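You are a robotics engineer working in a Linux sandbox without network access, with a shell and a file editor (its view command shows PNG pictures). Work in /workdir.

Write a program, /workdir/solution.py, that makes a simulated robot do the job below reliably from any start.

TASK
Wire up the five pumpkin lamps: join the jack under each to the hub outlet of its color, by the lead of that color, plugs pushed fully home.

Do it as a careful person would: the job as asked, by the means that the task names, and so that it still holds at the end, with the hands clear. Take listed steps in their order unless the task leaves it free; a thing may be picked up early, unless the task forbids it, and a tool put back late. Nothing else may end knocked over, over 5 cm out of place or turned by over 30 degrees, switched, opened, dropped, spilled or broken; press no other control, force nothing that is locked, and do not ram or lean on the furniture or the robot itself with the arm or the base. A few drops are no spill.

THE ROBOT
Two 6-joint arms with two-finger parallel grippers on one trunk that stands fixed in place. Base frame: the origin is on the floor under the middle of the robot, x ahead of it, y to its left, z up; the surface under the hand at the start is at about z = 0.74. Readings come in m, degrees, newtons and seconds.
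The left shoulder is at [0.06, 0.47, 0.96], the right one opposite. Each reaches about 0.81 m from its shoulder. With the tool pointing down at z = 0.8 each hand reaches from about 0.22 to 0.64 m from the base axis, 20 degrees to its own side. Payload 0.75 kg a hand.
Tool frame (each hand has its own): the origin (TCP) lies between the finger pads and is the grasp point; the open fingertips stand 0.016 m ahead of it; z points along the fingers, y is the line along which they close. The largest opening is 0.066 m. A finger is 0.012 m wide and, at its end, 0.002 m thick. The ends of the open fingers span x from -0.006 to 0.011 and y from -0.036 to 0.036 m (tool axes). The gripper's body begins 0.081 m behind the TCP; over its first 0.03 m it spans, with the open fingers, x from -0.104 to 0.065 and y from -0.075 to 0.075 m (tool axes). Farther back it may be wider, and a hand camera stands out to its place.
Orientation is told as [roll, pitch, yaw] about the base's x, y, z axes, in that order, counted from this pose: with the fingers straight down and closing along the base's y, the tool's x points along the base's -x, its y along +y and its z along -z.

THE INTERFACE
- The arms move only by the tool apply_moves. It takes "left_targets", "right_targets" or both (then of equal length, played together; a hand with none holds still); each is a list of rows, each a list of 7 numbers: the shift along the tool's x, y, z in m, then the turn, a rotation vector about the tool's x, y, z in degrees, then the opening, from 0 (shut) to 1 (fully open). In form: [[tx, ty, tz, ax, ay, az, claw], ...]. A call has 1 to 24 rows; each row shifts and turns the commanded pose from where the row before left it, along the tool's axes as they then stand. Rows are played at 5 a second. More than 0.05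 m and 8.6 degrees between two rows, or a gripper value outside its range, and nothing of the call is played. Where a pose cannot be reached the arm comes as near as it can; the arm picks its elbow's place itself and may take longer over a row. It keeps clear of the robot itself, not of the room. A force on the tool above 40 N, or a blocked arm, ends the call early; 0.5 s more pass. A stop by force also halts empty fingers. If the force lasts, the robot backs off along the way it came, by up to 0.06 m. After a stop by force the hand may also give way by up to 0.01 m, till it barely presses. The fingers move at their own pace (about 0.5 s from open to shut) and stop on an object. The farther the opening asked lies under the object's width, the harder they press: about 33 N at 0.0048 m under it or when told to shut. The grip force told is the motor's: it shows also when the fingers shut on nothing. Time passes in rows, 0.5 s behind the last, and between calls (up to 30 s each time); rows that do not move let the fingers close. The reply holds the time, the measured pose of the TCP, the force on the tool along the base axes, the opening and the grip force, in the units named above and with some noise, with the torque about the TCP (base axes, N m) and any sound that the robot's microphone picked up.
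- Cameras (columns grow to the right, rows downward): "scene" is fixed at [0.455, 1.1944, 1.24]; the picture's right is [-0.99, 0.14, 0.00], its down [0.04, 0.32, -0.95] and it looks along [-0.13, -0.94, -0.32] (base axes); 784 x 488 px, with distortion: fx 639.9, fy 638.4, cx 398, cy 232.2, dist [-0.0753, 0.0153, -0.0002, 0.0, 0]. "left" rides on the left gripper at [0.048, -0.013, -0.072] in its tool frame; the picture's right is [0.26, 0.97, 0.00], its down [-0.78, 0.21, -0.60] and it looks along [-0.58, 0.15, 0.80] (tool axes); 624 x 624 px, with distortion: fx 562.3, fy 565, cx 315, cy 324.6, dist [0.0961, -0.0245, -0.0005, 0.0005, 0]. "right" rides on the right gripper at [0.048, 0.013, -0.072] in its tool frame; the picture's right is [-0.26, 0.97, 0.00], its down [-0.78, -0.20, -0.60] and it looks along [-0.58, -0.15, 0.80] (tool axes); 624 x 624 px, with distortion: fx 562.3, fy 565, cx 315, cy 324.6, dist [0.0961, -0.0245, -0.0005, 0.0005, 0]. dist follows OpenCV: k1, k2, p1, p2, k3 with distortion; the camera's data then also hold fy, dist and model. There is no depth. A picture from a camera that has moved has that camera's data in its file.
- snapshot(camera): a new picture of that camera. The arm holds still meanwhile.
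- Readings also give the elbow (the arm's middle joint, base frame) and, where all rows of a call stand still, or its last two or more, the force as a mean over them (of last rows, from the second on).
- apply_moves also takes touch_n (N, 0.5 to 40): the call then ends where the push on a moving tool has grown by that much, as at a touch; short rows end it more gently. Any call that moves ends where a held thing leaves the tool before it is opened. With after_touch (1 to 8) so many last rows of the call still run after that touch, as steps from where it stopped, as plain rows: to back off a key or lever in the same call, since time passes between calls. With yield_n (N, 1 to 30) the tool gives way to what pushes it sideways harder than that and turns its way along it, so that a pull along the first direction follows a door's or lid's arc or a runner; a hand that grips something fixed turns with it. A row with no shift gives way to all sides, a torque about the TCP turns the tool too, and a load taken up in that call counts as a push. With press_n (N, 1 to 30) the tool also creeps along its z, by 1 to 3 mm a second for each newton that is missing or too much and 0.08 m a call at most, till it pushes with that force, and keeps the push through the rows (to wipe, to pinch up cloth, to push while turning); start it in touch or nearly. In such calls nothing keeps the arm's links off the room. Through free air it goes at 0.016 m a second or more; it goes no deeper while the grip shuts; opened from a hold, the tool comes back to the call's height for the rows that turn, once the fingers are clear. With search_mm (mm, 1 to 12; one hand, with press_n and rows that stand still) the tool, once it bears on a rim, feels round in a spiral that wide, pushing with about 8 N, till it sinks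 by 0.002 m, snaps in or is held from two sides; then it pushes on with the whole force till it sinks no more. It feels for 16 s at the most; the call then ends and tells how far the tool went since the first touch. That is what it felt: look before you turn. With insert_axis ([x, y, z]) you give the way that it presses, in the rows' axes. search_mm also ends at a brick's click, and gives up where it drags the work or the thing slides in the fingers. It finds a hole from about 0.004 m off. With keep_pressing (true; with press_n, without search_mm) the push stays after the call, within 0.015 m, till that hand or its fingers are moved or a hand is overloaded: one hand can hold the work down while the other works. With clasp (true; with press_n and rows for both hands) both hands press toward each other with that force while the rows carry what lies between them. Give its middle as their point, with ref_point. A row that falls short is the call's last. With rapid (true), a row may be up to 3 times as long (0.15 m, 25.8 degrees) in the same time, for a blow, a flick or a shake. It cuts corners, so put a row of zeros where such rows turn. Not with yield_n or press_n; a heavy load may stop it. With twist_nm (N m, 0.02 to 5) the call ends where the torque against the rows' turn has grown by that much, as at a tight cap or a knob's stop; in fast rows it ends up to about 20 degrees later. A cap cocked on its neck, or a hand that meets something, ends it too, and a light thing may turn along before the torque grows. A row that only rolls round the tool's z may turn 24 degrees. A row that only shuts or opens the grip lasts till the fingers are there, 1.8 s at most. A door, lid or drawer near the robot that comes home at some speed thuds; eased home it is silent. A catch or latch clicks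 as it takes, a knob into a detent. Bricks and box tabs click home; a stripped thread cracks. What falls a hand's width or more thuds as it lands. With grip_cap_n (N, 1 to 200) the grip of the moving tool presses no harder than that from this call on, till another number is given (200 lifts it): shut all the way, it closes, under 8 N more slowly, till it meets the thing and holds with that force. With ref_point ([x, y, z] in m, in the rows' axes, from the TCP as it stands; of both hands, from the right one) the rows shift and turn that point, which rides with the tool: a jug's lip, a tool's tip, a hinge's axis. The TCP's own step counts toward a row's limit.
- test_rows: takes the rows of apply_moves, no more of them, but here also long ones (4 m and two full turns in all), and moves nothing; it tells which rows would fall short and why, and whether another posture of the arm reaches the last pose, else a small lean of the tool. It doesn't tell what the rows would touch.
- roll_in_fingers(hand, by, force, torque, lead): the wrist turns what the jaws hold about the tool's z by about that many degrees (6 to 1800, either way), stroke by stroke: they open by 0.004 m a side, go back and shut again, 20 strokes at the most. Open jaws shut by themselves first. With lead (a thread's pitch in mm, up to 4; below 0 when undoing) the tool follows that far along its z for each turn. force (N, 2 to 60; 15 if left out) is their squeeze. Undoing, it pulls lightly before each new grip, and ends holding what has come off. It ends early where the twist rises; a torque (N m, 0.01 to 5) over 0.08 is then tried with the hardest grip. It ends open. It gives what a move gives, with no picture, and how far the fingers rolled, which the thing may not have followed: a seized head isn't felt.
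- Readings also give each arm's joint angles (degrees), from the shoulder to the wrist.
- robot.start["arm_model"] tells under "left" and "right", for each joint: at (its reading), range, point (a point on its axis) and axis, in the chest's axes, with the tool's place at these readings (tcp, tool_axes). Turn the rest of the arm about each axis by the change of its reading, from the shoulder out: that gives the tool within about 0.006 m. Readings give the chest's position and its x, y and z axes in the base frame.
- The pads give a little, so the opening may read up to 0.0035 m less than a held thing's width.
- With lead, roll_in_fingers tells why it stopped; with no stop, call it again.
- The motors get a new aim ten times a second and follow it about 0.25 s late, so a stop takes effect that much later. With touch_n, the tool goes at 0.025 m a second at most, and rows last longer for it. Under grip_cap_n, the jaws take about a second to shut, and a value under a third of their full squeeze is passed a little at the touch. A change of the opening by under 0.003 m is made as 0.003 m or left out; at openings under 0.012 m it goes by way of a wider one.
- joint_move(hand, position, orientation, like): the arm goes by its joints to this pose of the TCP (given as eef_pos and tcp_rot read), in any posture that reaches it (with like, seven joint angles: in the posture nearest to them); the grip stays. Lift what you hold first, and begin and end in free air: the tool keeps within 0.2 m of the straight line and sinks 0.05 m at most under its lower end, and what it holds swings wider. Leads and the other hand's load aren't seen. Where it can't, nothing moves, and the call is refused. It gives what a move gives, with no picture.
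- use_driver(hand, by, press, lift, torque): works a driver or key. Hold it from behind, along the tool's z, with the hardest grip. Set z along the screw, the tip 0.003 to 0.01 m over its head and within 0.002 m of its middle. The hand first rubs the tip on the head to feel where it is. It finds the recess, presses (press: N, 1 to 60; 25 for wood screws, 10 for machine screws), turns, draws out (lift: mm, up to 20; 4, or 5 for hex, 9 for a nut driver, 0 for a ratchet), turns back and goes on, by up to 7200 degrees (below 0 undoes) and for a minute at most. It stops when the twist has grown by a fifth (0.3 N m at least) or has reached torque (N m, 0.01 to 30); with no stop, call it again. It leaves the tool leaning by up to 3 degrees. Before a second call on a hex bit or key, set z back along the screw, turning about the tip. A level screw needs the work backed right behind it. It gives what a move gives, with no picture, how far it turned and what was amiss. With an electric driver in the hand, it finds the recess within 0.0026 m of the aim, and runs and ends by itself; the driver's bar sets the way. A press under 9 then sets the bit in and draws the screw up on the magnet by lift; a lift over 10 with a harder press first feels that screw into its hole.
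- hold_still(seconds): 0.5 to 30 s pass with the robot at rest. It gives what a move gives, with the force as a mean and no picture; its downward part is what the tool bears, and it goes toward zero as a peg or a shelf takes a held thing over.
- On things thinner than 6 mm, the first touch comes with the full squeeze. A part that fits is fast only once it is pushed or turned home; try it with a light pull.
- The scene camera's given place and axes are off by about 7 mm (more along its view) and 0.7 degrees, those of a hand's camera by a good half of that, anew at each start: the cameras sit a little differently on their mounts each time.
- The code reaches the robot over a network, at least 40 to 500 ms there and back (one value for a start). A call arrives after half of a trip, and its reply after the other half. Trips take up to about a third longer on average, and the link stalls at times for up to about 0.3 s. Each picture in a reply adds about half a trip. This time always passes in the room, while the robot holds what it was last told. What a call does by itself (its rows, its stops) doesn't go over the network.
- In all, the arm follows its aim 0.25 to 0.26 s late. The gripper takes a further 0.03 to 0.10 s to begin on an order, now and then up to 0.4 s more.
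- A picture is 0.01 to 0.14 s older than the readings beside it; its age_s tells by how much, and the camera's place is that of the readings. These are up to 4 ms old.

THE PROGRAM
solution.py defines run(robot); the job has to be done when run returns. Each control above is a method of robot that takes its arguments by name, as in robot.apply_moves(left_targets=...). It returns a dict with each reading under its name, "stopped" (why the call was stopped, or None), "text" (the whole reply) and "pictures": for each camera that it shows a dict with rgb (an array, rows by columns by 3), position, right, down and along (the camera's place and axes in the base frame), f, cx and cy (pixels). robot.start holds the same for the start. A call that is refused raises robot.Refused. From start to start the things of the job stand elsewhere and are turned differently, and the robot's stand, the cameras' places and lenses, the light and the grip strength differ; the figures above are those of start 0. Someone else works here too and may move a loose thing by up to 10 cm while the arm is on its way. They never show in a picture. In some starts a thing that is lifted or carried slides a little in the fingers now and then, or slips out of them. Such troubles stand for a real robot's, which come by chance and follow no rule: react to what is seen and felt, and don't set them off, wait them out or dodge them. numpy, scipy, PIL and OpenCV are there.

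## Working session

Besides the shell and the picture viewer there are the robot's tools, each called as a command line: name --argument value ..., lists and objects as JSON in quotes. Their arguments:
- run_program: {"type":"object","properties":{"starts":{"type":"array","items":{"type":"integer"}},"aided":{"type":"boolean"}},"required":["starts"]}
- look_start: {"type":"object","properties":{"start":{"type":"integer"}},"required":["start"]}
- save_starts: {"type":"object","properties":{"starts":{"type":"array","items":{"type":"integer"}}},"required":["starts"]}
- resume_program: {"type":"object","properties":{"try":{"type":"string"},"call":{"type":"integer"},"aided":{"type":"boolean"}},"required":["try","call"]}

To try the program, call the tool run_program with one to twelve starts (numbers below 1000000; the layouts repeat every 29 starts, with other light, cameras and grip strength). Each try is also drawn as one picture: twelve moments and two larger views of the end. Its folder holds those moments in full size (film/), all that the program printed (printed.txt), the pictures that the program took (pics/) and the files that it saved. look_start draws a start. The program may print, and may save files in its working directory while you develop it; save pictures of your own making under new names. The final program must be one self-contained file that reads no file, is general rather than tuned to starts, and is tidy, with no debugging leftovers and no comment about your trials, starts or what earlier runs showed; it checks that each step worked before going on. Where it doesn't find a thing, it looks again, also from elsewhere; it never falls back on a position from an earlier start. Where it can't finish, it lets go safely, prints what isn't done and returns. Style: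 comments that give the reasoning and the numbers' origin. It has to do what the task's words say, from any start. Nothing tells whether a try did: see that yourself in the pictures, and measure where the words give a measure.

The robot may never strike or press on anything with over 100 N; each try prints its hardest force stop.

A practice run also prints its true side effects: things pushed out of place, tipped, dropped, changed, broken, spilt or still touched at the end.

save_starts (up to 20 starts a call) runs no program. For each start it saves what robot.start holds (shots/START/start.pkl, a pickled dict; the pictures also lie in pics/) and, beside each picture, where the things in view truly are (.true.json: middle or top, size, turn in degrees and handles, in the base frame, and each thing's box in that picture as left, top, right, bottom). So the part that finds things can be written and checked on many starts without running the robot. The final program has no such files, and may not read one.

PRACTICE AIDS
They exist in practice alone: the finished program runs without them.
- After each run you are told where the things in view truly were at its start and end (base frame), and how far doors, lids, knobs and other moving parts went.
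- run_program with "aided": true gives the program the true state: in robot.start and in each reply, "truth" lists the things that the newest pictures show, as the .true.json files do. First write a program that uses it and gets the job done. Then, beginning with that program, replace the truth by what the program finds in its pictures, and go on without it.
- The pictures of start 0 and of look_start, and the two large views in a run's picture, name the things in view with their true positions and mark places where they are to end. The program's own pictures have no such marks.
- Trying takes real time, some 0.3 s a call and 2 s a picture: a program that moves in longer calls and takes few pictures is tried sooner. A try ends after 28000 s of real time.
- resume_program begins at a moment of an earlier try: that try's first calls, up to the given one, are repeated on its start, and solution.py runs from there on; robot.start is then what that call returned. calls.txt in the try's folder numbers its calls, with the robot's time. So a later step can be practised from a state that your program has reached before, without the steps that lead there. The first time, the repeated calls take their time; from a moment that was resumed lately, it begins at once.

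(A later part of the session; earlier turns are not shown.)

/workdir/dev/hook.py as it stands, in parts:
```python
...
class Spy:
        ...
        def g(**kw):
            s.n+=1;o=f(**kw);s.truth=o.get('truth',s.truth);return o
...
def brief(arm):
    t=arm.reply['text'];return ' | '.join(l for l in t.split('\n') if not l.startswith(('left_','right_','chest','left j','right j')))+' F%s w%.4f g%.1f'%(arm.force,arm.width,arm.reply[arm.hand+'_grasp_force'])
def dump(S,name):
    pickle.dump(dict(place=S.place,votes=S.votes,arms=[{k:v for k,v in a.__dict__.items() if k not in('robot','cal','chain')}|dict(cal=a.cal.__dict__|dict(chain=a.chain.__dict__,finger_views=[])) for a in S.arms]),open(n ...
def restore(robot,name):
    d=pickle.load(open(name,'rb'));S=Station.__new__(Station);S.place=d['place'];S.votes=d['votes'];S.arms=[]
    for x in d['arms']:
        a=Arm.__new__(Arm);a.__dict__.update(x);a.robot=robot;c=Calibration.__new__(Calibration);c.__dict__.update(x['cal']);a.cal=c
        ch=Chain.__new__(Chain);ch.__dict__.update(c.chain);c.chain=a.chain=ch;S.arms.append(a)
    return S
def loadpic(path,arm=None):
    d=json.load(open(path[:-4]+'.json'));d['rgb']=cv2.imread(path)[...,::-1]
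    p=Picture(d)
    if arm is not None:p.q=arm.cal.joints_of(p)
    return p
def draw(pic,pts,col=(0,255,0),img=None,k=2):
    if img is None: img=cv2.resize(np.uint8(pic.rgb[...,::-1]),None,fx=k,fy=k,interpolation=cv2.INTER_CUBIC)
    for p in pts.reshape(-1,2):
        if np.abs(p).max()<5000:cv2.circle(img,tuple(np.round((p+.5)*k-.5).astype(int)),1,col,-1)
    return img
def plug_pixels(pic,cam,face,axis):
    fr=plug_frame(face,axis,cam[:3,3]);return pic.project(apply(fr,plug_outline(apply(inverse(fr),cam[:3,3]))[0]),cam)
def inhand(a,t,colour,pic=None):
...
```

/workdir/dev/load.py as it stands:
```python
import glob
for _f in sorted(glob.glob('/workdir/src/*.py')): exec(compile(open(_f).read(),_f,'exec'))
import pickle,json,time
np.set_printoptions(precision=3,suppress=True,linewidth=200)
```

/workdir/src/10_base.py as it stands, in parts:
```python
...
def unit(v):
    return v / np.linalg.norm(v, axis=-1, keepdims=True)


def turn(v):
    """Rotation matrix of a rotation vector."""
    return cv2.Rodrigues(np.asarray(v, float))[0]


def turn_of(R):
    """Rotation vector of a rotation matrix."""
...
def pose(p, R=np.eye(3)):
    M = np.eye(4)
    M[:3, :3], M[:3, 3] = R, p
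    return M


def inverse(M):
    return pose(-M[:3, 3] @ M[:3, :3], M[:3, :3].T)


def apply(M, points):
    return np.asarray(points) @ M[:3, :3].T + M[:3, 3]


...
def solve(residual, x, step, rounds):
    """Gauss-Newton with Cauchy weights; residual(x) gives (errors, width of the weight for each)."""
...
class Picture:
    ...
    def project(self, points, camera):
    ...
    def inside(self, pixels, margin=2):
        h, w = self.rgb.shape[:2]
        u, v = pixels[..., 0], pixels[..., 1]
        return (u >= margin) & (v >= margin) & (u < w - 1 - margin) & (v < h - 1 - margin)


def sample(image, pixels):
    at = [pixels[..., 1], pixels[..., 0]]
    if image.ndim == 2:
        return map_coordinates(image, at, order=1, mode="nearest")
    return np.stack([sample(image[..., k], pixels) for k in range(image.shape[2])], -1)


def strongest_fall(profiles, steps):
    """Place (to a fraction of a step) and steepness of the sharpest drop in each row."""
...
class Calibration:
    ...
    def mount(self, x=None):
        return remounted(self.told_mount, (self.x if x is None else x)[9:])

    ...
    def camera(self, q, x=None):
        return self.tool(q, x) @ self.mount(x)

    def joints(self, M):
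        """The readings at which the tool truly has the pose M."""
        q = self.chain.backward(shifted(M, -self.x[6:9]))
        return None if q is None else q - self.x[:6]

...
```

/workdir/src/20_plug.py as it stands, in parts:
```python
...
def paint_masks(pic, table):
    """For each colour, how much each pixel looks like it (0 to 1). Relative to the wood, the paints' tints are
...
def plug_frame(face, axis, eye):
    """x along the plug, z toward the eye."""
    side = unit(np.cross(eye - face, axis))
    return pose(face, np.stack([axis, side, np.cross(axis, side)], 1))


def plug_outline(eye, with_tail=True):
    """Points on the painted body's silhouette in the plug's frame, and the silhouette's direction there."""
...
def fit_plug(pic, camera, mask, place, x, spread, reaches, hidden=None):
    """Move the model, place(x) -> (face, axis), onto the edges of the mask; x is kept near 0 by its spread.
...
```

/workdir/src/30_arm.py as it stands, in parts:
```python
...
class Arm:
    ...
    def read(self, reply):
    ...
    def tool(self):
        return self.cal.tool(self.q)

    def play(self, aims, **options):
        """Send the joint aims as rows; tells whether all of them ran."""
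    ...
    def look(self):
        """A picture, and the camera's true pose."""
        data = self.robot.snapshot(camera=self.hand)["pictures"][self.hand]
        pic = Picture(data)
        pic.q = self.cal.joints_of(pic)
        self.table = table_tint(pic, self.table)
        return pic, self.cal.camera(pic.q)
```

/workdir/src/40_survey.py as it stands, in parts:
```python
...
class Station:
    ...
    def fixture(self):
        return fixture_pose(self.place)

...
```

View /workdir/viz/g.png

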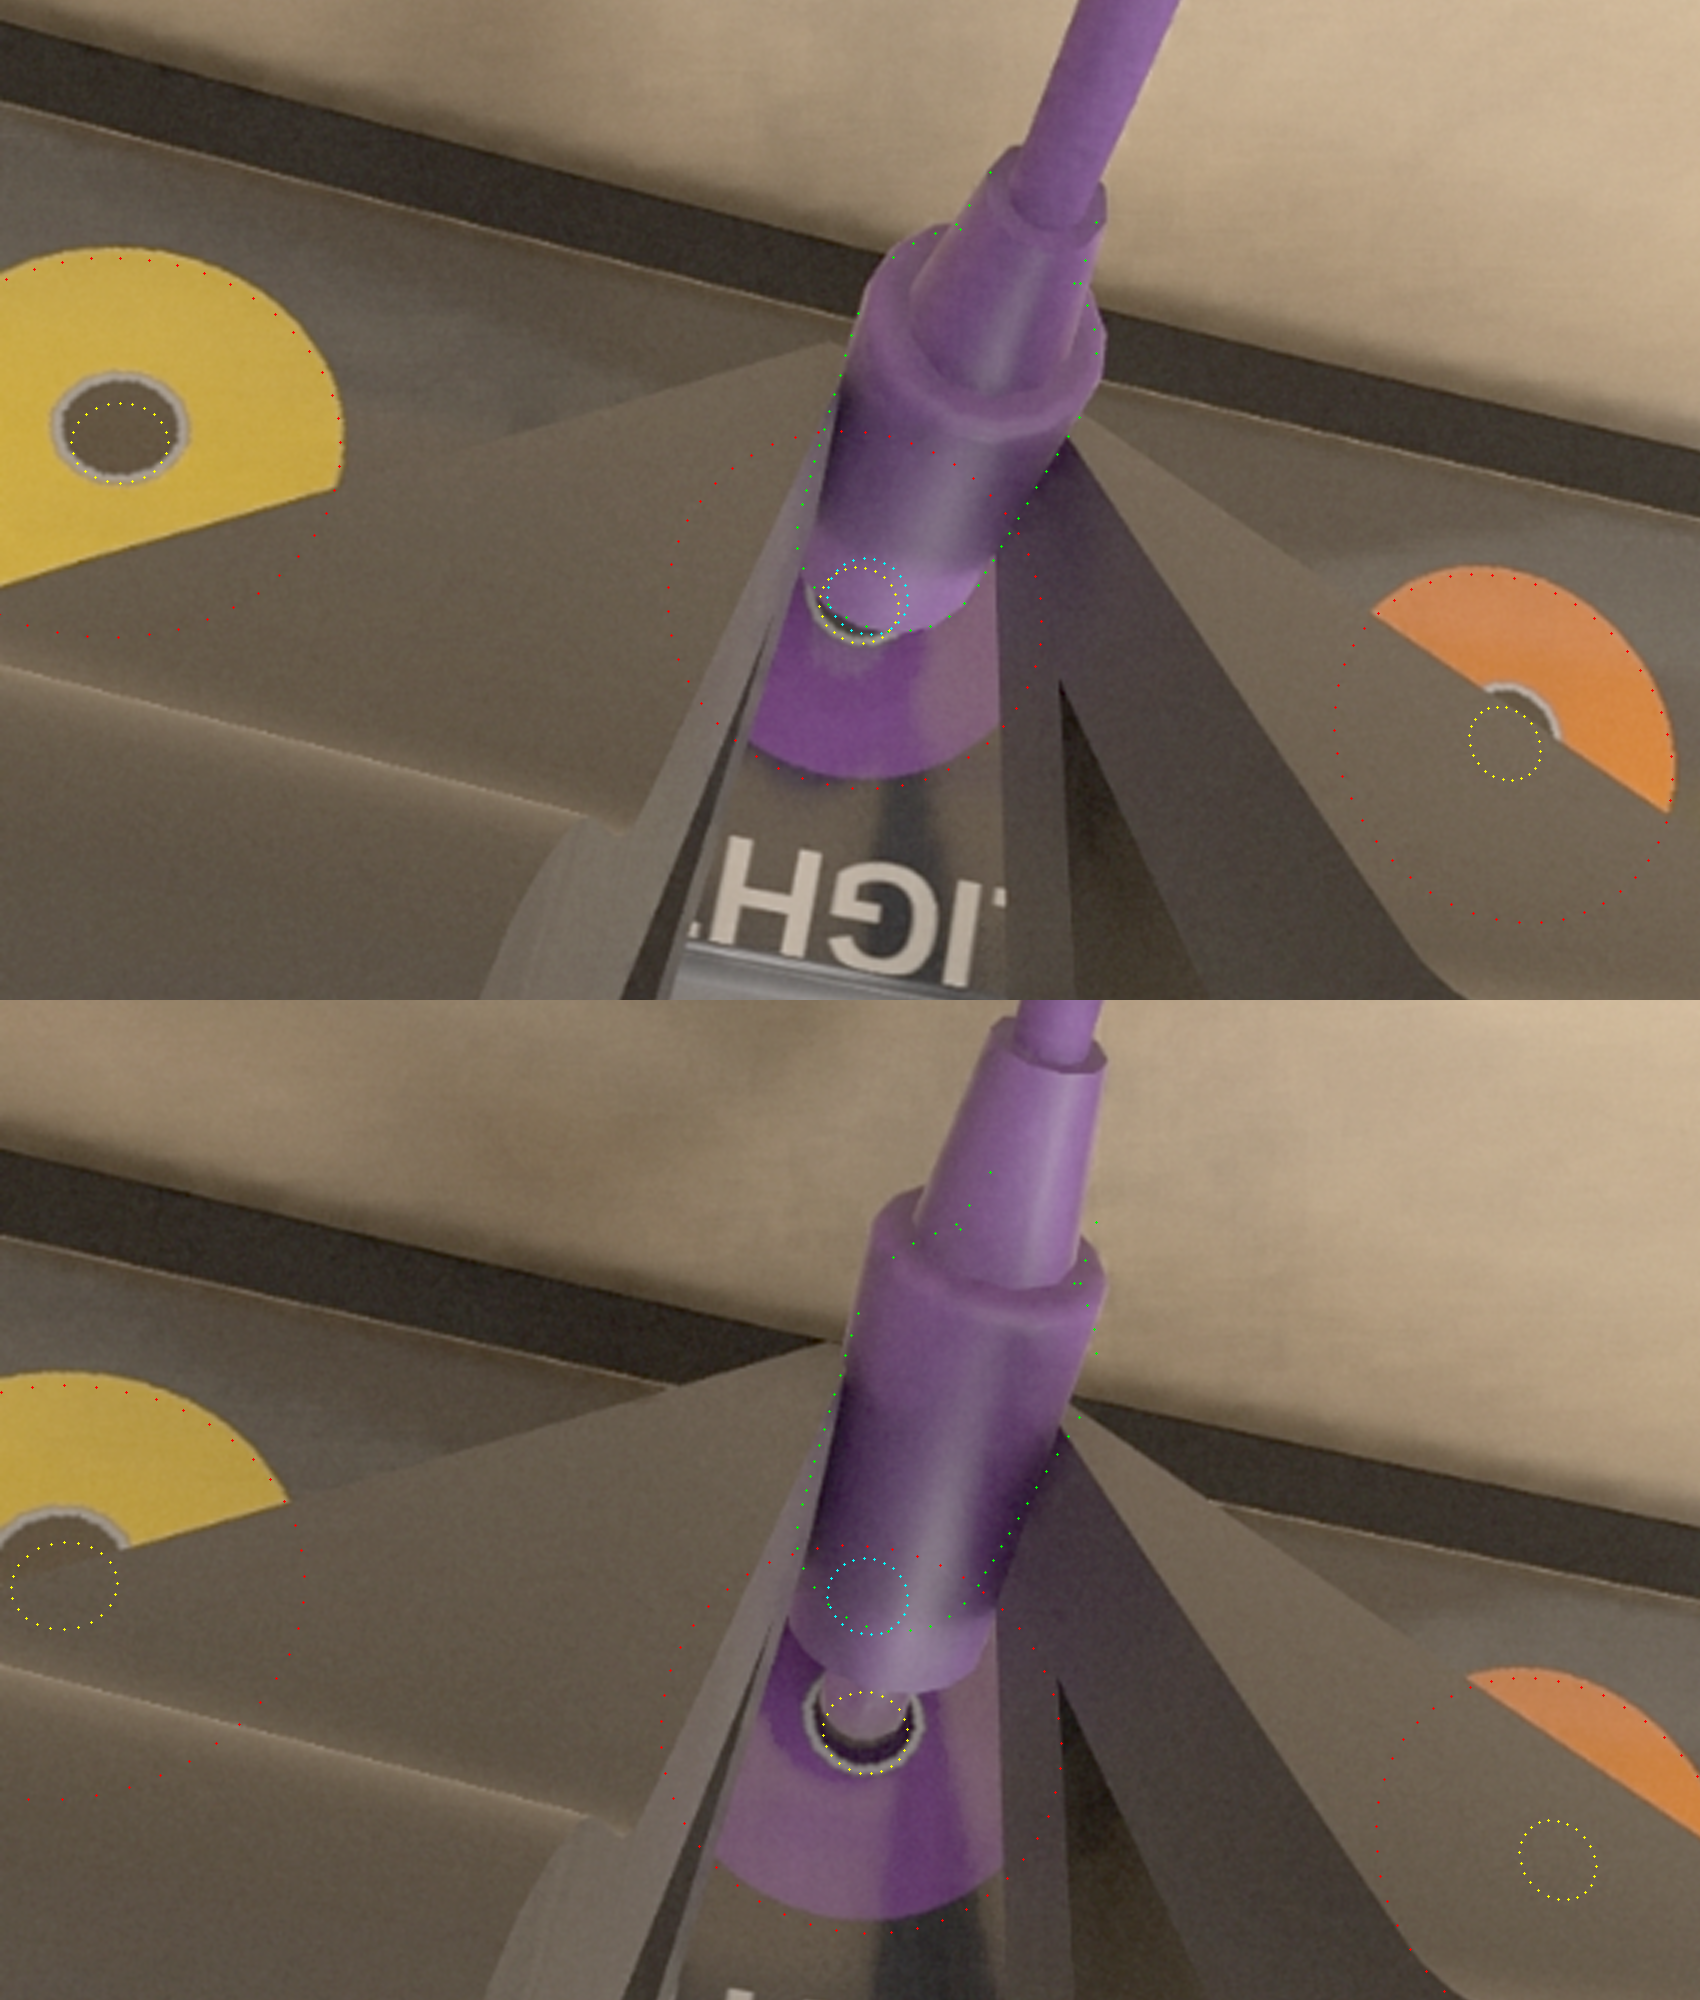

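```bash
cd /workdir; cat > src/25_close.py <<'E'


# ---------------------------------------------------------------- close views past the fingers

def finger_mask(pic, mount, width, margin=3):
    """1 where a finger fills the picture: the wedge between its back and front edges."""
    mask = np.zeros(pic.rgb.shape[:2], np.uint8)
    (back, tip_back), _, (tip_front, front) = FINGER_EDGES
    share = np.linspace(0, 1.9, 12)[:, None]
    edge = np.vstack([(tip_back + share * (back - tip_back))[::-1], tip_front + share * (front - tip_front)])
    for side in (-1, 1):
        p = pic.project((edge + [0, width / 2, 0]) * [1, side, 1], mount)
        far = [p[-1] + 9 * (p[-1] - p[-3]), [312 + 3000 * side, 3000], p[0] + 9 * (p[0] - p[2])]
        cv2.fillPoly(mask, [np.int32(np.vstack([p, far]))], 1)
    return cv2.dilate(mask, np.ones((2 * margin + 1,) * 2, np.uint8))


def plug_mask(pic, camera, face, axis, margin=0.001):
    """1 where a plug and the first stretch of its cord show."""
    mask = np.zeros(pic.rgb.shape[:2], np.uint8)
    frame = plug_frame(face, axis, camera[:3, 3])
    for a, b, r in ((0, PIN_L, PIN_R), (-BARREL_L, 0, BARREL_R), (-TAIL_L - 0.02, -BARREL_L, TAIL_R[0])):
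        rims = np.vstack([RING * (r + margin) / RING_R + [s, 0, 0] for s in (a - margin, b + margin)])
        cv2.fillPoly(mask, [cv2.convexHull(np.int32(pic.project(apply(frame, rims), camera)))], 1)
    return mask


HOLE_R = 0.0034  # the dark middle of a ring


def fit_rings(pic, camera, fixture, hidden, spread):
    """The shift of the fixture (in its own axes) that lays the visible arcs of all rings and holes on their
    edges in the picture. Gives the shift, and for each slot the number of edge points that agree."""
    light = np.log(cv2.GaussianBlur(pic.rgb, (0, 0), 0.7) + 8)
    slot = np.repeat(np.arange(len(SLOTS)), 2 * len(RING))
    outer = np.tile(np.repeat([True, False], len(RING)), len(SLOTS))
    radial = np.tile(RING / RING_R, (2 * len(SLOTS), 1))
    points = SLOTS[slot] + radial * np.where(outer, RING_R, HOLE_R)[:, None]
    eye = inverse(fixture) @ camera
    x = np.zeros(3)
    for reach in (14, 8, 4, 3):
        pixels = pic.project(points + x, eye)
        tangent = unit(pic.project(points + x + 1e-4 * np.cross(EX, radial), eye) - pixels + 1e-9)
        normals = tangent[:, ::-1] * [-1, 1]
        normals *= np.sign((normals * (pic.project(points + x + 1e-4 * radial, eye) - pixels)).sum(1))[:, None]
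        steps = np.arange(-reach, reach + 0.1, 0.5)
        line = pixels[:, None] + normals[:, None] * steps[:, None]
        # A ring is lighter than its ground, and its hole darker than the ring, in the strongest channel at least.
        profiles = sample(light, line).max(-1) * np.where(outer, 1, -1)[:, None]
        offset, steep = strongest_fall(profiles, steps)
        edges = pixels + normals * offset[:, None]
        good = ((steep > 0.03) & pic.inside(edges, 3) & (sample(hidden, edges) == 0) & (sample(hidden, pixels) == 0)
                & ((points - eye[:3, 3]) @ eye[:3, 2] > 0.05) & (outer | (reach < 10)))

        def residual(y):
            e = ((pic.project(points[good] + y, eye) - edges[good]) * normals[good]).sum(1)
            return np.r_[e, y / spread], np.r_[np.full(len(e), max(reach / 5, 0.7)), np.full(3, 1e3)]

        x = solve(residual, x, 1e-6, 4)
    e = residual(x)[0][:-3]
    global DBG;DBG=(e,outer[good],slot[good],edges[good])
    return x, np.bincount(slot[good][np.abs(e) < 1.5], minlength=len(SLOTS))
E
cat > dev/c4.py <<'E'
exec(open('/workdir/dev/hook.py').read())
import sys
S=restore(None,'/workdir/dev/S2.pkl');a=S.arms[0]
fs=sorted(glob.glob('runs/014_start1/pics/*left.png'))[-5:]
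P=inhand(a,rad(35),'purple',loadpic(fs[0]))
ims=[]
for f in fs[1:]+sorted(glob.glob('runs/009_start1/pics/*left.png'))[-3:]+sorted(glob.glob('runs/013_start1/pics/*left.png'))[-1:]+sorted(glob.glob('runs/010_start1/pics/*left.png'))[-1:]:
    pic=loadpic(f,a);cam=a.cal.camera(pic.q)
    hid=finger_mask(pic,a.cal.mount(),0.011)|plug_mask(pic,a.cal.mount(),P[:3,3],P[:3,0])
    x,n=fit_rings(pic,cam,S.fixture,hid,0.003);e,o,s,ed=DBG
    print(f,x*1e3,n,np.median(e[o]),np.median(e[~o]),[np.round(np.median(np.abs(e[s==k])),2) for k in set(s)])
    pic.rgb=255*(pic.rgb/255)**0.6;pic.rgb[hid>0,2]+=30;pic.rgb=np.clip(pic.rgb,0,255)
    im=draw(pic,ed,k=2)
    draw(pic,pic.project(apply(S.fixture,x+SLOTS[:,None]+RING),cam),(0,0,255),im,2)
    ims.append(im)
cv2.imwrite('viz/g.png',np.hstack([ims[0],ims[4]]))
E
python3 dev/c4.py
```

```text
inhand [-2.876 -0.205 -0.783] [0.631 0.56 ] 0.66
runs/014_start1/pics/117_left.png [-0.345 -0.038 -0.642] [ 0 48  9 29  0  0  0 82  0  0] -0.1945512295676636 0.7101827460353505 [np.float64(0.57), np.float64(0.24), np.float64(0.23), np.float64(0.66)]
runs/014_start1/pics/123_left.png [-0.324 -0.175 -0.808] [ 0 48 12 21  0  0  0 82  0  0] -0.2251208632425347 0.9632987974656352 [np.float64(0.48), np.float64(0.89), np.float64(0.45), np.float64(0.73)]
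runs/014_start1/pics/128_left.png [-0.184 -0.502 -0.976] [ 0 43 22 18  0  0  0 58  0  0] -0.17226771889412823 1.04973744895242 [np.float64(0.41), np.float64(1.07), np.float64(0.59), np.float64(0.88)]
runs/014_start1/pics/134_left.png [ 0.067 -0.412 -0.941] [ 0 26 29 14  0  0  0 50  0  0] -0.08907929554052182 0.9337571258026336 [np.float64(0.24), np.float64(0.93), np.float64(0.6), np.float64(0.67)]
runs/009_start1/pics/111_left.png [-0.624 -0.44  -0.501] [ 0 61 11 18  0  0  0 86  0  0] -0.21628760347543963 0.6801965223743645 [np.float64(0.25), np.float64(0.38), np.float64(0.3), np.float64(0.6)]
runs/009_start1/pics/114_left.png [-0.527  0.011 -0.748] [ 0 51  9 43  0  0  0 86  0  0] -0.14285929175850093 0.7516960999545118 [np.float64(0.52), np.float64(0.1), np.float64(0.4), np.float64(0.7)]
runs/009_start1/pics/125_left.png [-0.66  -0.505 -0.516] [ 0  8 31 11  0  0  0  0  0  0] -0.04094122087071279 2.9836532238657894 [np.float64(0.21), np.float64(0.56), np.float64(0.34)]
runs/013_start1/pics/110_left.png [-0.565 -0.18  -0.384] [ 0 55 16  7 23  0  0 82  0  0] -0.09317059046338638 0.9978434162238023 [np.float64(0.18), np.float64(0.46), np.float64(0.43), np.float64(0.97), np.float64(0.81)]
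runs/010_start1/pics/123_left.png [-0.571  0.166 -0.668] [ 0 47  9 55  0  0  0 88  0  0] -0.22844972095431387 0.8504109741588664 [np.float64(0.58), np.float64(0.37), np.float64(0.54), np.float64(0.79)]
```

View /workdir/viz/g.png

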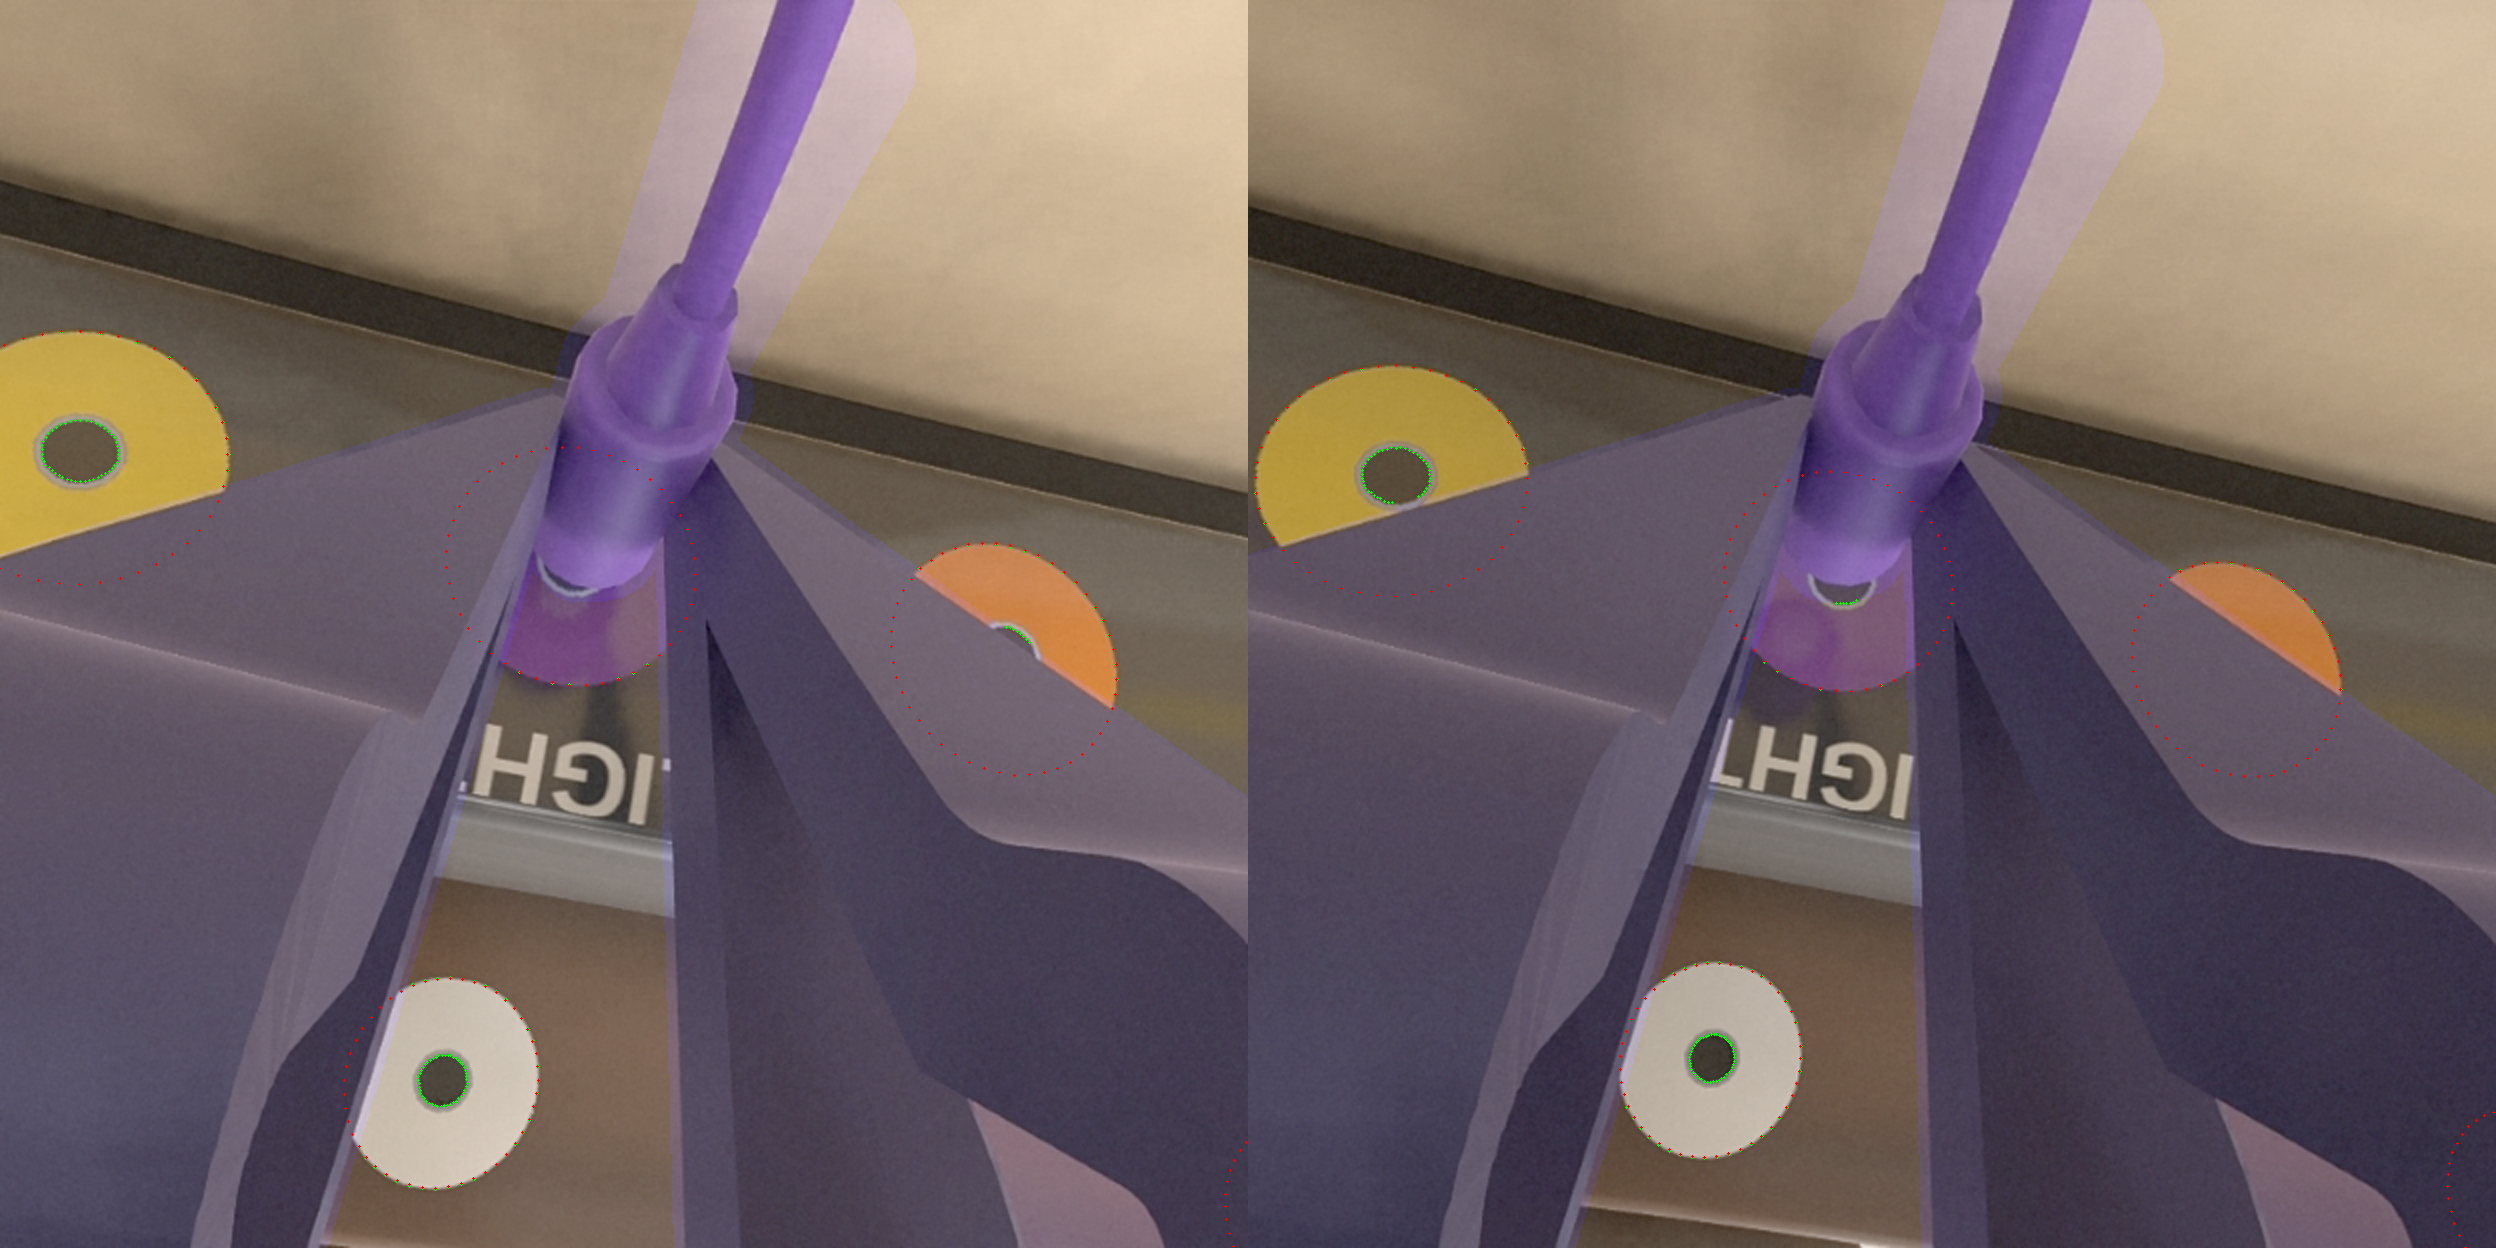

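```bash
cd /workdir; sed -i 's/^HOLE_R = 0.0034/HOLE_R = 0.0032/; /global DBG/d' src/25_close.py; cat >> src/25_close.py <<'E'


def ring_mask(pic, camera, fixture, slots, margin=0.002):
    mask = np.zeros(pic.rgb.shape[:2], np.uint8)
    for slot in slots:
        rim = apply(fixture, SLOTS[slot] + RING * (1 + margin / RING_R))
        if (rim[0] - camera[:3, 3]) @ camera[:3, 2] > 0.03:
            cv2.fillPoly(mask, [np.int32(pic.project(rim, camera))], 1)
    return mask


PINCH_Z = 0.0145  # the fingers lean inward, so they bear on a barrel just behind their ends


def held_pose(face, axis):
    """A held plug's frame in the tool's: x along the pin, y as near the tool's y as that allows."""
    y = unit(EY - axis * axis[1])
    return pose(face, np.stack([axis, y, np.cross(axis, y)], 1))


def fit_held(pic, mount, mask, held, hidden, spread):
    """Where the plug now sits in the fingers, starting from `held`. Between the fingertips it can slide along
    itself and pivot about the line of the pinch, so those two are searched widely. Gives (pose, score)."""
    face, (axis, side, up) = held[:3, 3], held[:3, :3].T
    lever = np.clip((face - [0.003, 0, PINCH_Z]) @ axis, 0.003, BARREL_L)

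    def place(x):
        turned = turn(side * x[3] + up * x[4]) @ axis
        return face - axis * lever + side * x[1] + up * x[2] + turned * (lever + x[0]), turned

    best = (-1,)
    for pitch in rad(np.arange(-42, 43, 3)):
        frame = plug_frame(*place([0, 0, 0, pitch, 0]), mount[:3, 3])
        points, along = plug_outline(apply(inverse(frame), mount[:3, 3]))
        for slide in np.arange(-0.012, 0.0121, 0.0015):
            pixels = pic.project(apply(frame, points + [slide, 0, 0]), mount)
            normals = unit(pic.project(apply(frame, points + [slide, 0, 0] + 1e-4 * along), mount) - pixels)[:, ::-1] * [-1, 1]
            free = sample(hidden, pixels) == 0
            contrast = (sample(mask, pixels - 5 * normals) - sample(mask, pixels + 5 * normals))[free]
            value = contrast.sum() / max(len(contrast), 20) - 0.1 * abs(pitch) - 5 * abs(slide)
            if value > best[0]:
                best = (value, [slide, 0, 0, pitch, 0])
    x, score = fit_plug(pic, mount, mask, place, best[1], spread, [10, 6, 3, 3], hidden)
    return held_pose(*place(x)), score
E
cat >> dev/hook.py <<'E'
def held2(a,S,pic,P,colour,first=False):
    cam=a.cal.camera(pic.q);m=paint_masks(pic,a.table)[colour]
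    hid=ring_mask(pic,cam,S.fixture,[s for s in range(10) if COLOURS[S.votes[s].argmax()]==colour])|finger_mask(pic,a.cal.mount(),a.width,-0+0)
    return fit_held(pic,a.cal.mount(),m,P,hid,np.array([.01,.002,.004,.5,.1] if first else [.004,.0003,.0004,.5,.02]))
E
cat > dev/c4.py <<'E'
exec(open('/workdir/dev/hook.py').read())
import sys
S=restore(None,'/workdir/dev/S2.pkl');a=S.arms[0]
fs=sorted(glob.glob('runs/014_start1/pics/*left.png'))[-5:]
P=inhand(a,rad(35),'purple',loadpic(fs[0]))
ims=[]
for f in fs+sorted(glob.glob('runs/009_start1/pics/*left.png'))[-3:]+sorted(glob.glob('runs/013_start1/pics/*left.png'))[-1:]+sorted(glob.glob('runs/010_start1/pics/*left.png'))[-1:]:
    pic=loadpic(f,a);cam=a.cal.camera(pic.q);t0=time.time()
    Q,s=held2(a,S,pic,P,'purple');E=inverse(P)@Q
    J=S.fixture@pose(SLOTS[2]+[-.0005,-.0001,-.00065]);W=inverse(J)@a.cal.tool(pic.q)@Q
    print(f,(apply(E,[PIN_L,0,0])-[PIN_L,0,0])*1e3,np.degrees(turn_of(E[:3,:3])),round(s,2),'tip',apply(W,[PIN_L,0,0])*1e3,round(time.time()-t0,2))
    pic.rgb=255*(pic.rgb/255)**0.6
    im=draw(pic,plug_pixels(pic,a.cal.mount(),Q[:3,3],Q[:3,0]),k=2)
    ims.append(im[150:750,450:850])
cv2.imwrite('viz/g.png',np.vstack([np.hstack(ims[:5]),np.hstack(ims[5:])]))
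E
python3 dev/c4.py
```

```text
inhand [-2.876 -0.205 -0.783] [0.631 0.56 ] 0.66
runs/014_start1/pics/108_left.png [-0.137 -0.003  0.055] [0.001 0.076 0.021] 0.79 tip [-142.172 -176.577   23.354] 0.37
runs/014_start1/pics/117_left.png [-1.783  0.008 -0.527] [0.02  1.936 0.075] 0.4 tip [-3.091  0.431  0.083] 0.22
runs/014_start1/pics/123_left.png [-0.932  0.363  1.069] [-0.048 -2.783  0.851] 0.53 tip [-1.024 -0.364 -0.568] 0.2
runs/014_start1/pics/128_left.png [-0.407  0.691  5.475] [ -0.29  -14.695   1.133] 0.71 tip [ 1.676 -0.496 -0.562] 0.2
runs/014_start1/pics/134_left.png [-1.584  1.083  8.363] [ -0.58  -23.594   1.673] 0.87 tip [ 2.245  0.127 -1.597] 0.2
runs/009_start1/pics/111_left.png [-1.23   0.33  -0.687] [0.028 2.015 0.493] 0.5 tip [-12.683  -2.842   2.624] 0.21
runs/009_start1/pics/114_left.png [-1.03   0.225 -0.343] [0.015 1.156 0.355] 0.43 tip [-3.957 -2.026  2.436] 0.2
runs/009_start1/pics/125_left.png [-0.666  0.222 -0.96 ] [0.029 2.082 0.467] 0.82 tip [ -1.221  -8.592 -15.998] 0.19
runs/013_start1/pics/110_left.png [-0.744  0.222 -0.512] [0.014 1.183 0.223] 0.53 tip [-28.783  -1.306   8.678] 0.19
runs/010_start1/pics/123_left.png [-0.284 -0.034 -4.119] [ 0.077 11.588 -0.358] 0.29 tip [ 3.318 -2.291 -5.769] 0.2
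```

View /workdir/viz/g.png

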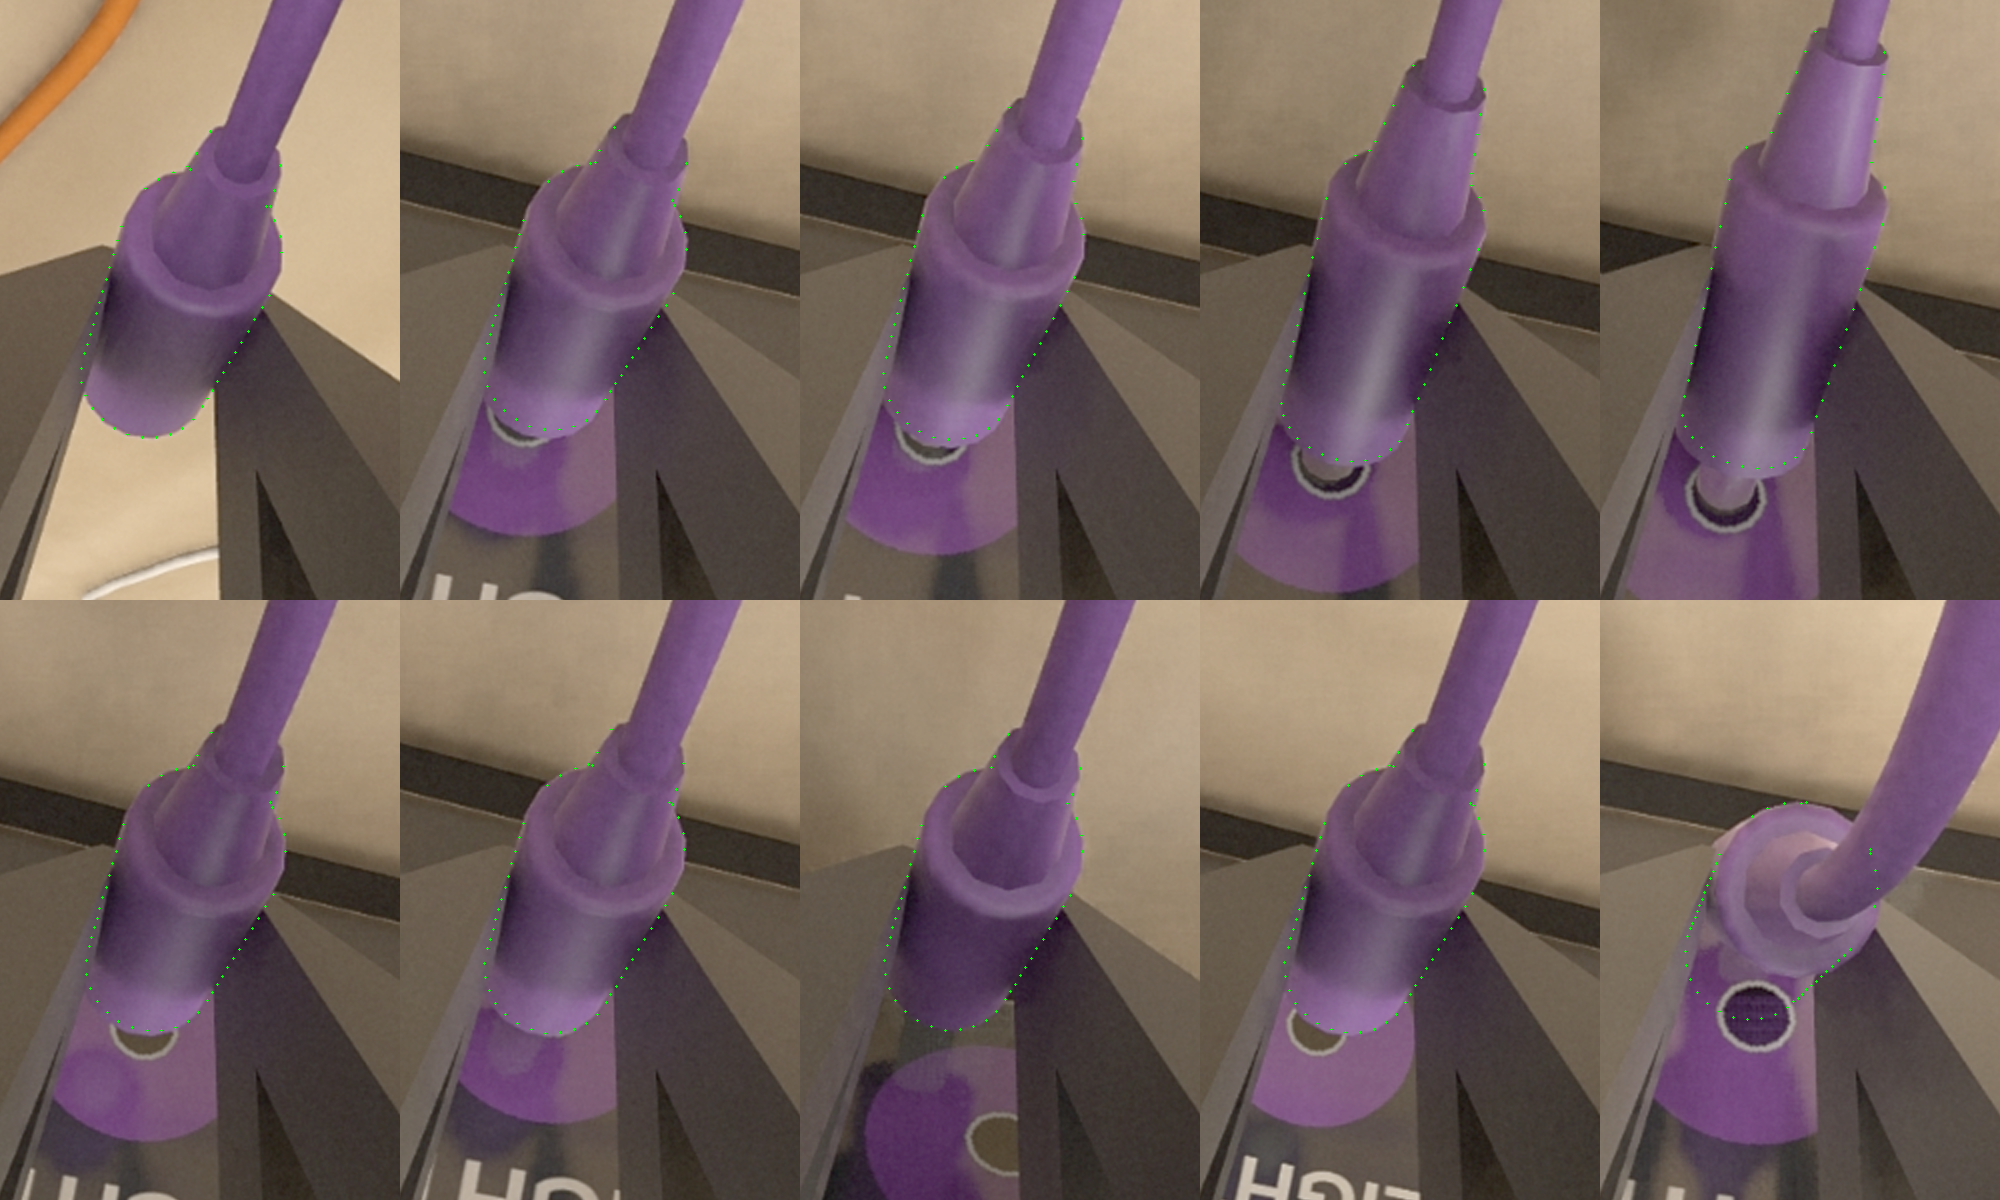

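```bash
cd /workdir; cat >> dev/hook.py <<'E'
def jac(a,q,point):
    B=a.cal.tool(q);o=[]
    for d in np.eye(6)*1e-6:
        A=a.cal.tool(q+d);o.append(np.r_[apply(A,point)-apply(B,point),turn_of(A[:3,:3]@B[:3,:3].T)]/1e-6)
    return np.array(o).T
E
cat > solution.py <<'E'
exec(open('/workdir/dev/hook.py').read())
def run(robot):
    robot=Spy(robot);S=restore(robot,'/workdir/dev/S2.pkl');a=S.arms[0];r=S.arms[1]
    t=rad(35);P=inhand(a,t,'purple')
    J=S.fixture@pose(SLOTS[2]+[-.0005,-.0001,-.00065])
    def at(d,z=0,y=0):return J@pose([d-PIN_L,y,z])@inverse(P)
    def tip():return apply(inverse(J)@a.tool@P,[PIN_L,0,0])
    def rep(s):
        E=inverse(J)@a.tool@P;print(s,'tip',np.round(tip()*1e3,1),np.round(np.degrees(turn_of(E[:3,:3])),1),np.round(np.degrees(a.aim-a.q),2),brief(a),a.reply['left_ft_torque'])
    a.go(at(-0.06,0.05),at(-0.03,0.005));rep('near')
    band=[1,2.2,1.5,2,1.2,1.5];L=0.015;n=8
    goal=a.cal.joints(at(-0.007));d=goal-a.cal.joints(at(-0.007-L))
    run=np.sign(d)*np.maximum(np.abs(d),rad(band));aim=goal+a.aim-a.q
    for i in range(8):
        a.play([aim-run]*3+[aim-run*(1-k/n) for k in range(1,n+1)]);rep((n,i))
        if np.linalg.norm(tip()[1:])<0.001:break
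        aim=aim+(goal-a.q)*(1 if i==0 else 0.6)
    a.look()
    dump(S,'/workdir/dev/S3.pkl');print('calls',robot.n)
    K=np.array([160,220,200,30,50,30]);last=tip()[0]-0.001;ask=0.001
    for k in range(24):
        p=tip();Jm=jac(a,a.q,apply(P,[PIN_L,0,0]))
        short=np.clip(ask-(p[0]-last),-0.001,0.002) if p[0]>-0.003 else 0
        d=np.linalg.solve(Jm,np.r_[0.0012-0.7*short,-0.8*p[1:],0,0,0])+Jm[0]/K*short*1200
        last=p[0];ask=0.0012
        a.play([a.aim+d]);rep(k)
        if k%4==3:a.look()
        if abs(a.force[0])>30:break
    dump(S,'/workdir/dev/S4.pkl');print('calls',robot.n)
E
```

```text
(no output)
```

resume_program --try "008_start1" --call 87

```text
start 1: the program ran to its end; ended at 130 s after 35 calls; force stops 0; side effects: lp plug purple a is still touched; picture: runs/015_start1/film.png
truly, at the start (base frame, m): orange lead middle [0.301, -0.183, 0.742]; orange lead plug middle [0.275, -0.325, 0.746], turned 176.0 degrees; orange lead plug middle [0.317, -0.327, 0.746], turned 174.0 degrees; green lead middle [0.506, 0.347, 0.742]; green lead plug middle [0.442, 0.217, 0.746], turned -5.0 degrees; green lead plug middle [0.482, 0.204, 0.746], turned 156.0 degrees; white lead middle [0.461, -0.303, 0.742]; white lead plug middle [0.466, -0.159, 0.746], turned 11.0 degrees; white lead plug middle [0.507, -0.166, 0.746], turned 164.0 degrees; purple lead middle [0.338, 0.033, 0.742]; purple lead plug middle [0.345, -0.111, 0.746], turned -172.0 degrees; purple lead plug middle [0.386, -0.103, 0.746], turned -173.0 degrees; yellow lead middle [0.39, 0.261, 0.742]; yellow lead plug middle [0.377, 0.405, 0.746], turned 173.0 degrees; yellow lead plug middle [0.419, 0.403, 0.746], turned 173.0 degrees; battery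 hub switch middle [0.523, -0.046, 0.802], slid to 0.012 (shut 0.0, open 0.012)
truly, at the end (base frame, m): orange lead middle [0.306, -0.182, 0.742]; orange lead plug middle [0.275, -0.325, 0.746], turned 171.0 degrees; orange lead plug middle [0.317, -0.325, 0.746], turned 165.0 degrees; green lead middle [0.506, 0.347, 0.742]; green lead plug middle [0.442, 0.217, 0.746], turned -5.0 degrees; green lead plug middle [0.482, 0.204, 0.746], turned 156.0 degrees; white lead middle [0.461, -0.303, 0.742]; purple lead middle [0.344, 0.054, 0.746]; purple lead plug middle [0.477, 0.051, 0.77], turned -99.0 degrees; purple lead plug middle [0.386, -0.099, 0.746], turned 143.0 degrees; yellow lead middle [0.39, 0.261, 0.742]; yellow lead plug middle [0.377, 0.405, 0.746], turned 173.0 degrees; yellow lead plug middle [0.419, 0.403, 0.746], turned 173.0 degrees; battery hub switch middle [0.523, -0.046, 0.802], slid to 0.012 (shut 0.0, open 0.012)
truly, parts that move: battery hub switch slides from 0 (shut) to 12 (open) mm: 12 at the start, 12 to 12 on the way, 12 at the end
10 g32.8 [0.03, 0.05, 0.13]
7 tip [-0.2  0.1 -0.3] [ 0.2  0.1 -0.3] [-0.84 -0.22 -0.01 -0.87 -0.48  0.45] time: 115.9 F[-8.   6.2  1.9] w0.0110 g32.9 [-0.03, 0.03, 0.03]
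8 tip [ 0.3  0.2 -0.3] [ 0.4  0.1 -0.1] [-1.06 -0.39  0.18 -1.13 -0.9   0.48] time: 116.9 F[-8.4  7.7  0.2] w0.0110 g33.0 [-0.03, 0.05, 0.04]
9 tip [ 0.5  0.1 -0.1] [ 0.6  0.1 -0.2] [-1.26 -0.4   0.09 -1.29 -1.    0.55] time: 117.7 F[-7.4  5.7  1.8] w0.0110 g33.4 [0.11, 0.15, 0.09]
10 tip [ 0.7 -0.1 -0.1] [ 0.5  0.1 -0.3] [-1.45 -0.36 -0.13 -1.51 -0.87  0.46] time: 118.5 F[-10.    7.    1.9] w0.0110 g33.1 [0.08, 0.05, 0.15]
11 tip [ 1.7 -0.1 -0.1] [ 0.6 -0.2 -0.3] [-1.69 -0.5  -0.18 -1.26 -0.91  0.13] time: 119.3 F[-9.4  6.5  0.3] w0.0110 g32.8 [0.09, 0.19, 0.12]
12 tip [ 1.9 -0.2 -0.1] [ 0.6 -0.2 -0.3] [-1.82 -0.45 -0.31 -1.26 -0.92 -0.01] time: 120.3 F[-9.8  5.8  0.3] w0.0110 g32.8 [0.08, 0.15, 0.19]
13 tip [ 2.2 -0.2 -0.1] [ 0.6 -0.2 -0.3] [-2.03 -0.49 -0.37 -1.53 -0.95 -0.04] time: 121.1 F[-12.2   7.7   1.3] w0.0110 g32.4 [0.05, 0.19, 0.27]
14 tip [ 2.6 -0.2 -0.2] [ 0.8 -0.2 -0.6] [-2.21 -0.52 -0.51 -1.69 -0.87  0.17] time: 121.9 F[-14.2   7.2   1.3] w0.0110 g33.2 [0.13, 0.14, 0.2]
15 tip [ 2.9 -0.2 -0.2] [ 0.8 -0.4 -0.7] [-2.41 -0.54 -0.68 -1.66 -0.81  0.04] time: 122.7 F[-12.7   4.8  -0.3] w0.0110 g33.1 [0.13, 0.27, 0.16]
16 tip [ 2.9 -0.3 -0.2] [ 0.8 -0.4 -0.7] [-2.64 -0.56 -0.78 -1.86 -0.84 -0.06] time: 123.7 F[-14.3   7.6   1.3] w0.0110 g32.5 [-0.02, 0.23, 0.14]
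17 tip [ 3.  -0.3 -0.2] [ 1.1 -0.4 -1. ] [-2.92 -0.66 -0.8  -2.15 -0.94  0.19] time: 124.5 F[-16.2   7.9   0.2] w0.0110 g33.3 [0.03, 0.22, 0.17]
18 tip [ 3.2 -0.4 -0.2] [ 1.1 -0.4 -1. ] [-3.17 -0.76 -0.77 -2.45 -1.05  0.24] time: 125.2 F[-19.    9.4   1. ] w0.0110 g32.9 [-0.05, 0.34, 0.13]
19 tip [ 3.3 -0.5 -0.2] [ 1.4 -0.4 -1.2] [-3.43 -0.85 -0.77 -2.69 -1.16  0.47] time: 126.0 F[-20.1  11.1   0. ] w0.0110 g33.3 [-0.03, 0.2, 0.11]
20 tip [ 3.6 -0.5 -0.2] [ 1.5 -0.5 -1.4] [-3.7  -0.96 -0.81 -2.79 -1.2   0.49] time: 127.0 F[-18.9   6.1  -0.9] w0.0110 g32.6 [0.08, 0.43, 0.24]
21 tip [ 3.8 -0.6 -0.2] [ 1.6 -0.5 -1.5] [-3.93 -1.   -0.88 -2.98 -1.21  0.55] time: 127.8 F[-20.5   8.3   0.1] w0.0110 g33.0 [0.01, 0.35, 0.27]
22 tip [ 3.8 -0.7 -0.3] [ 1.6 -0.5 -1.5] [-4.2  -1.1  -0.88 -3.29 -1.28  0.5 ] time: 128.6 F[-19.3   6.2   0.5] w0.0110 g32.5 [0.16, 0.33, 0.31]
23 tip [ 7.8 -0.8  1.4] [ 1.5 -1.3 -2. ] [-4.23 -1.22 -0.86 -2.61 -0.8   0.26] time: 129.4 | heard: snap F[-16.    2.5  -2.4] w0.0110 g33.0 [0.15, 0.4, 0.27]
calls 35
```

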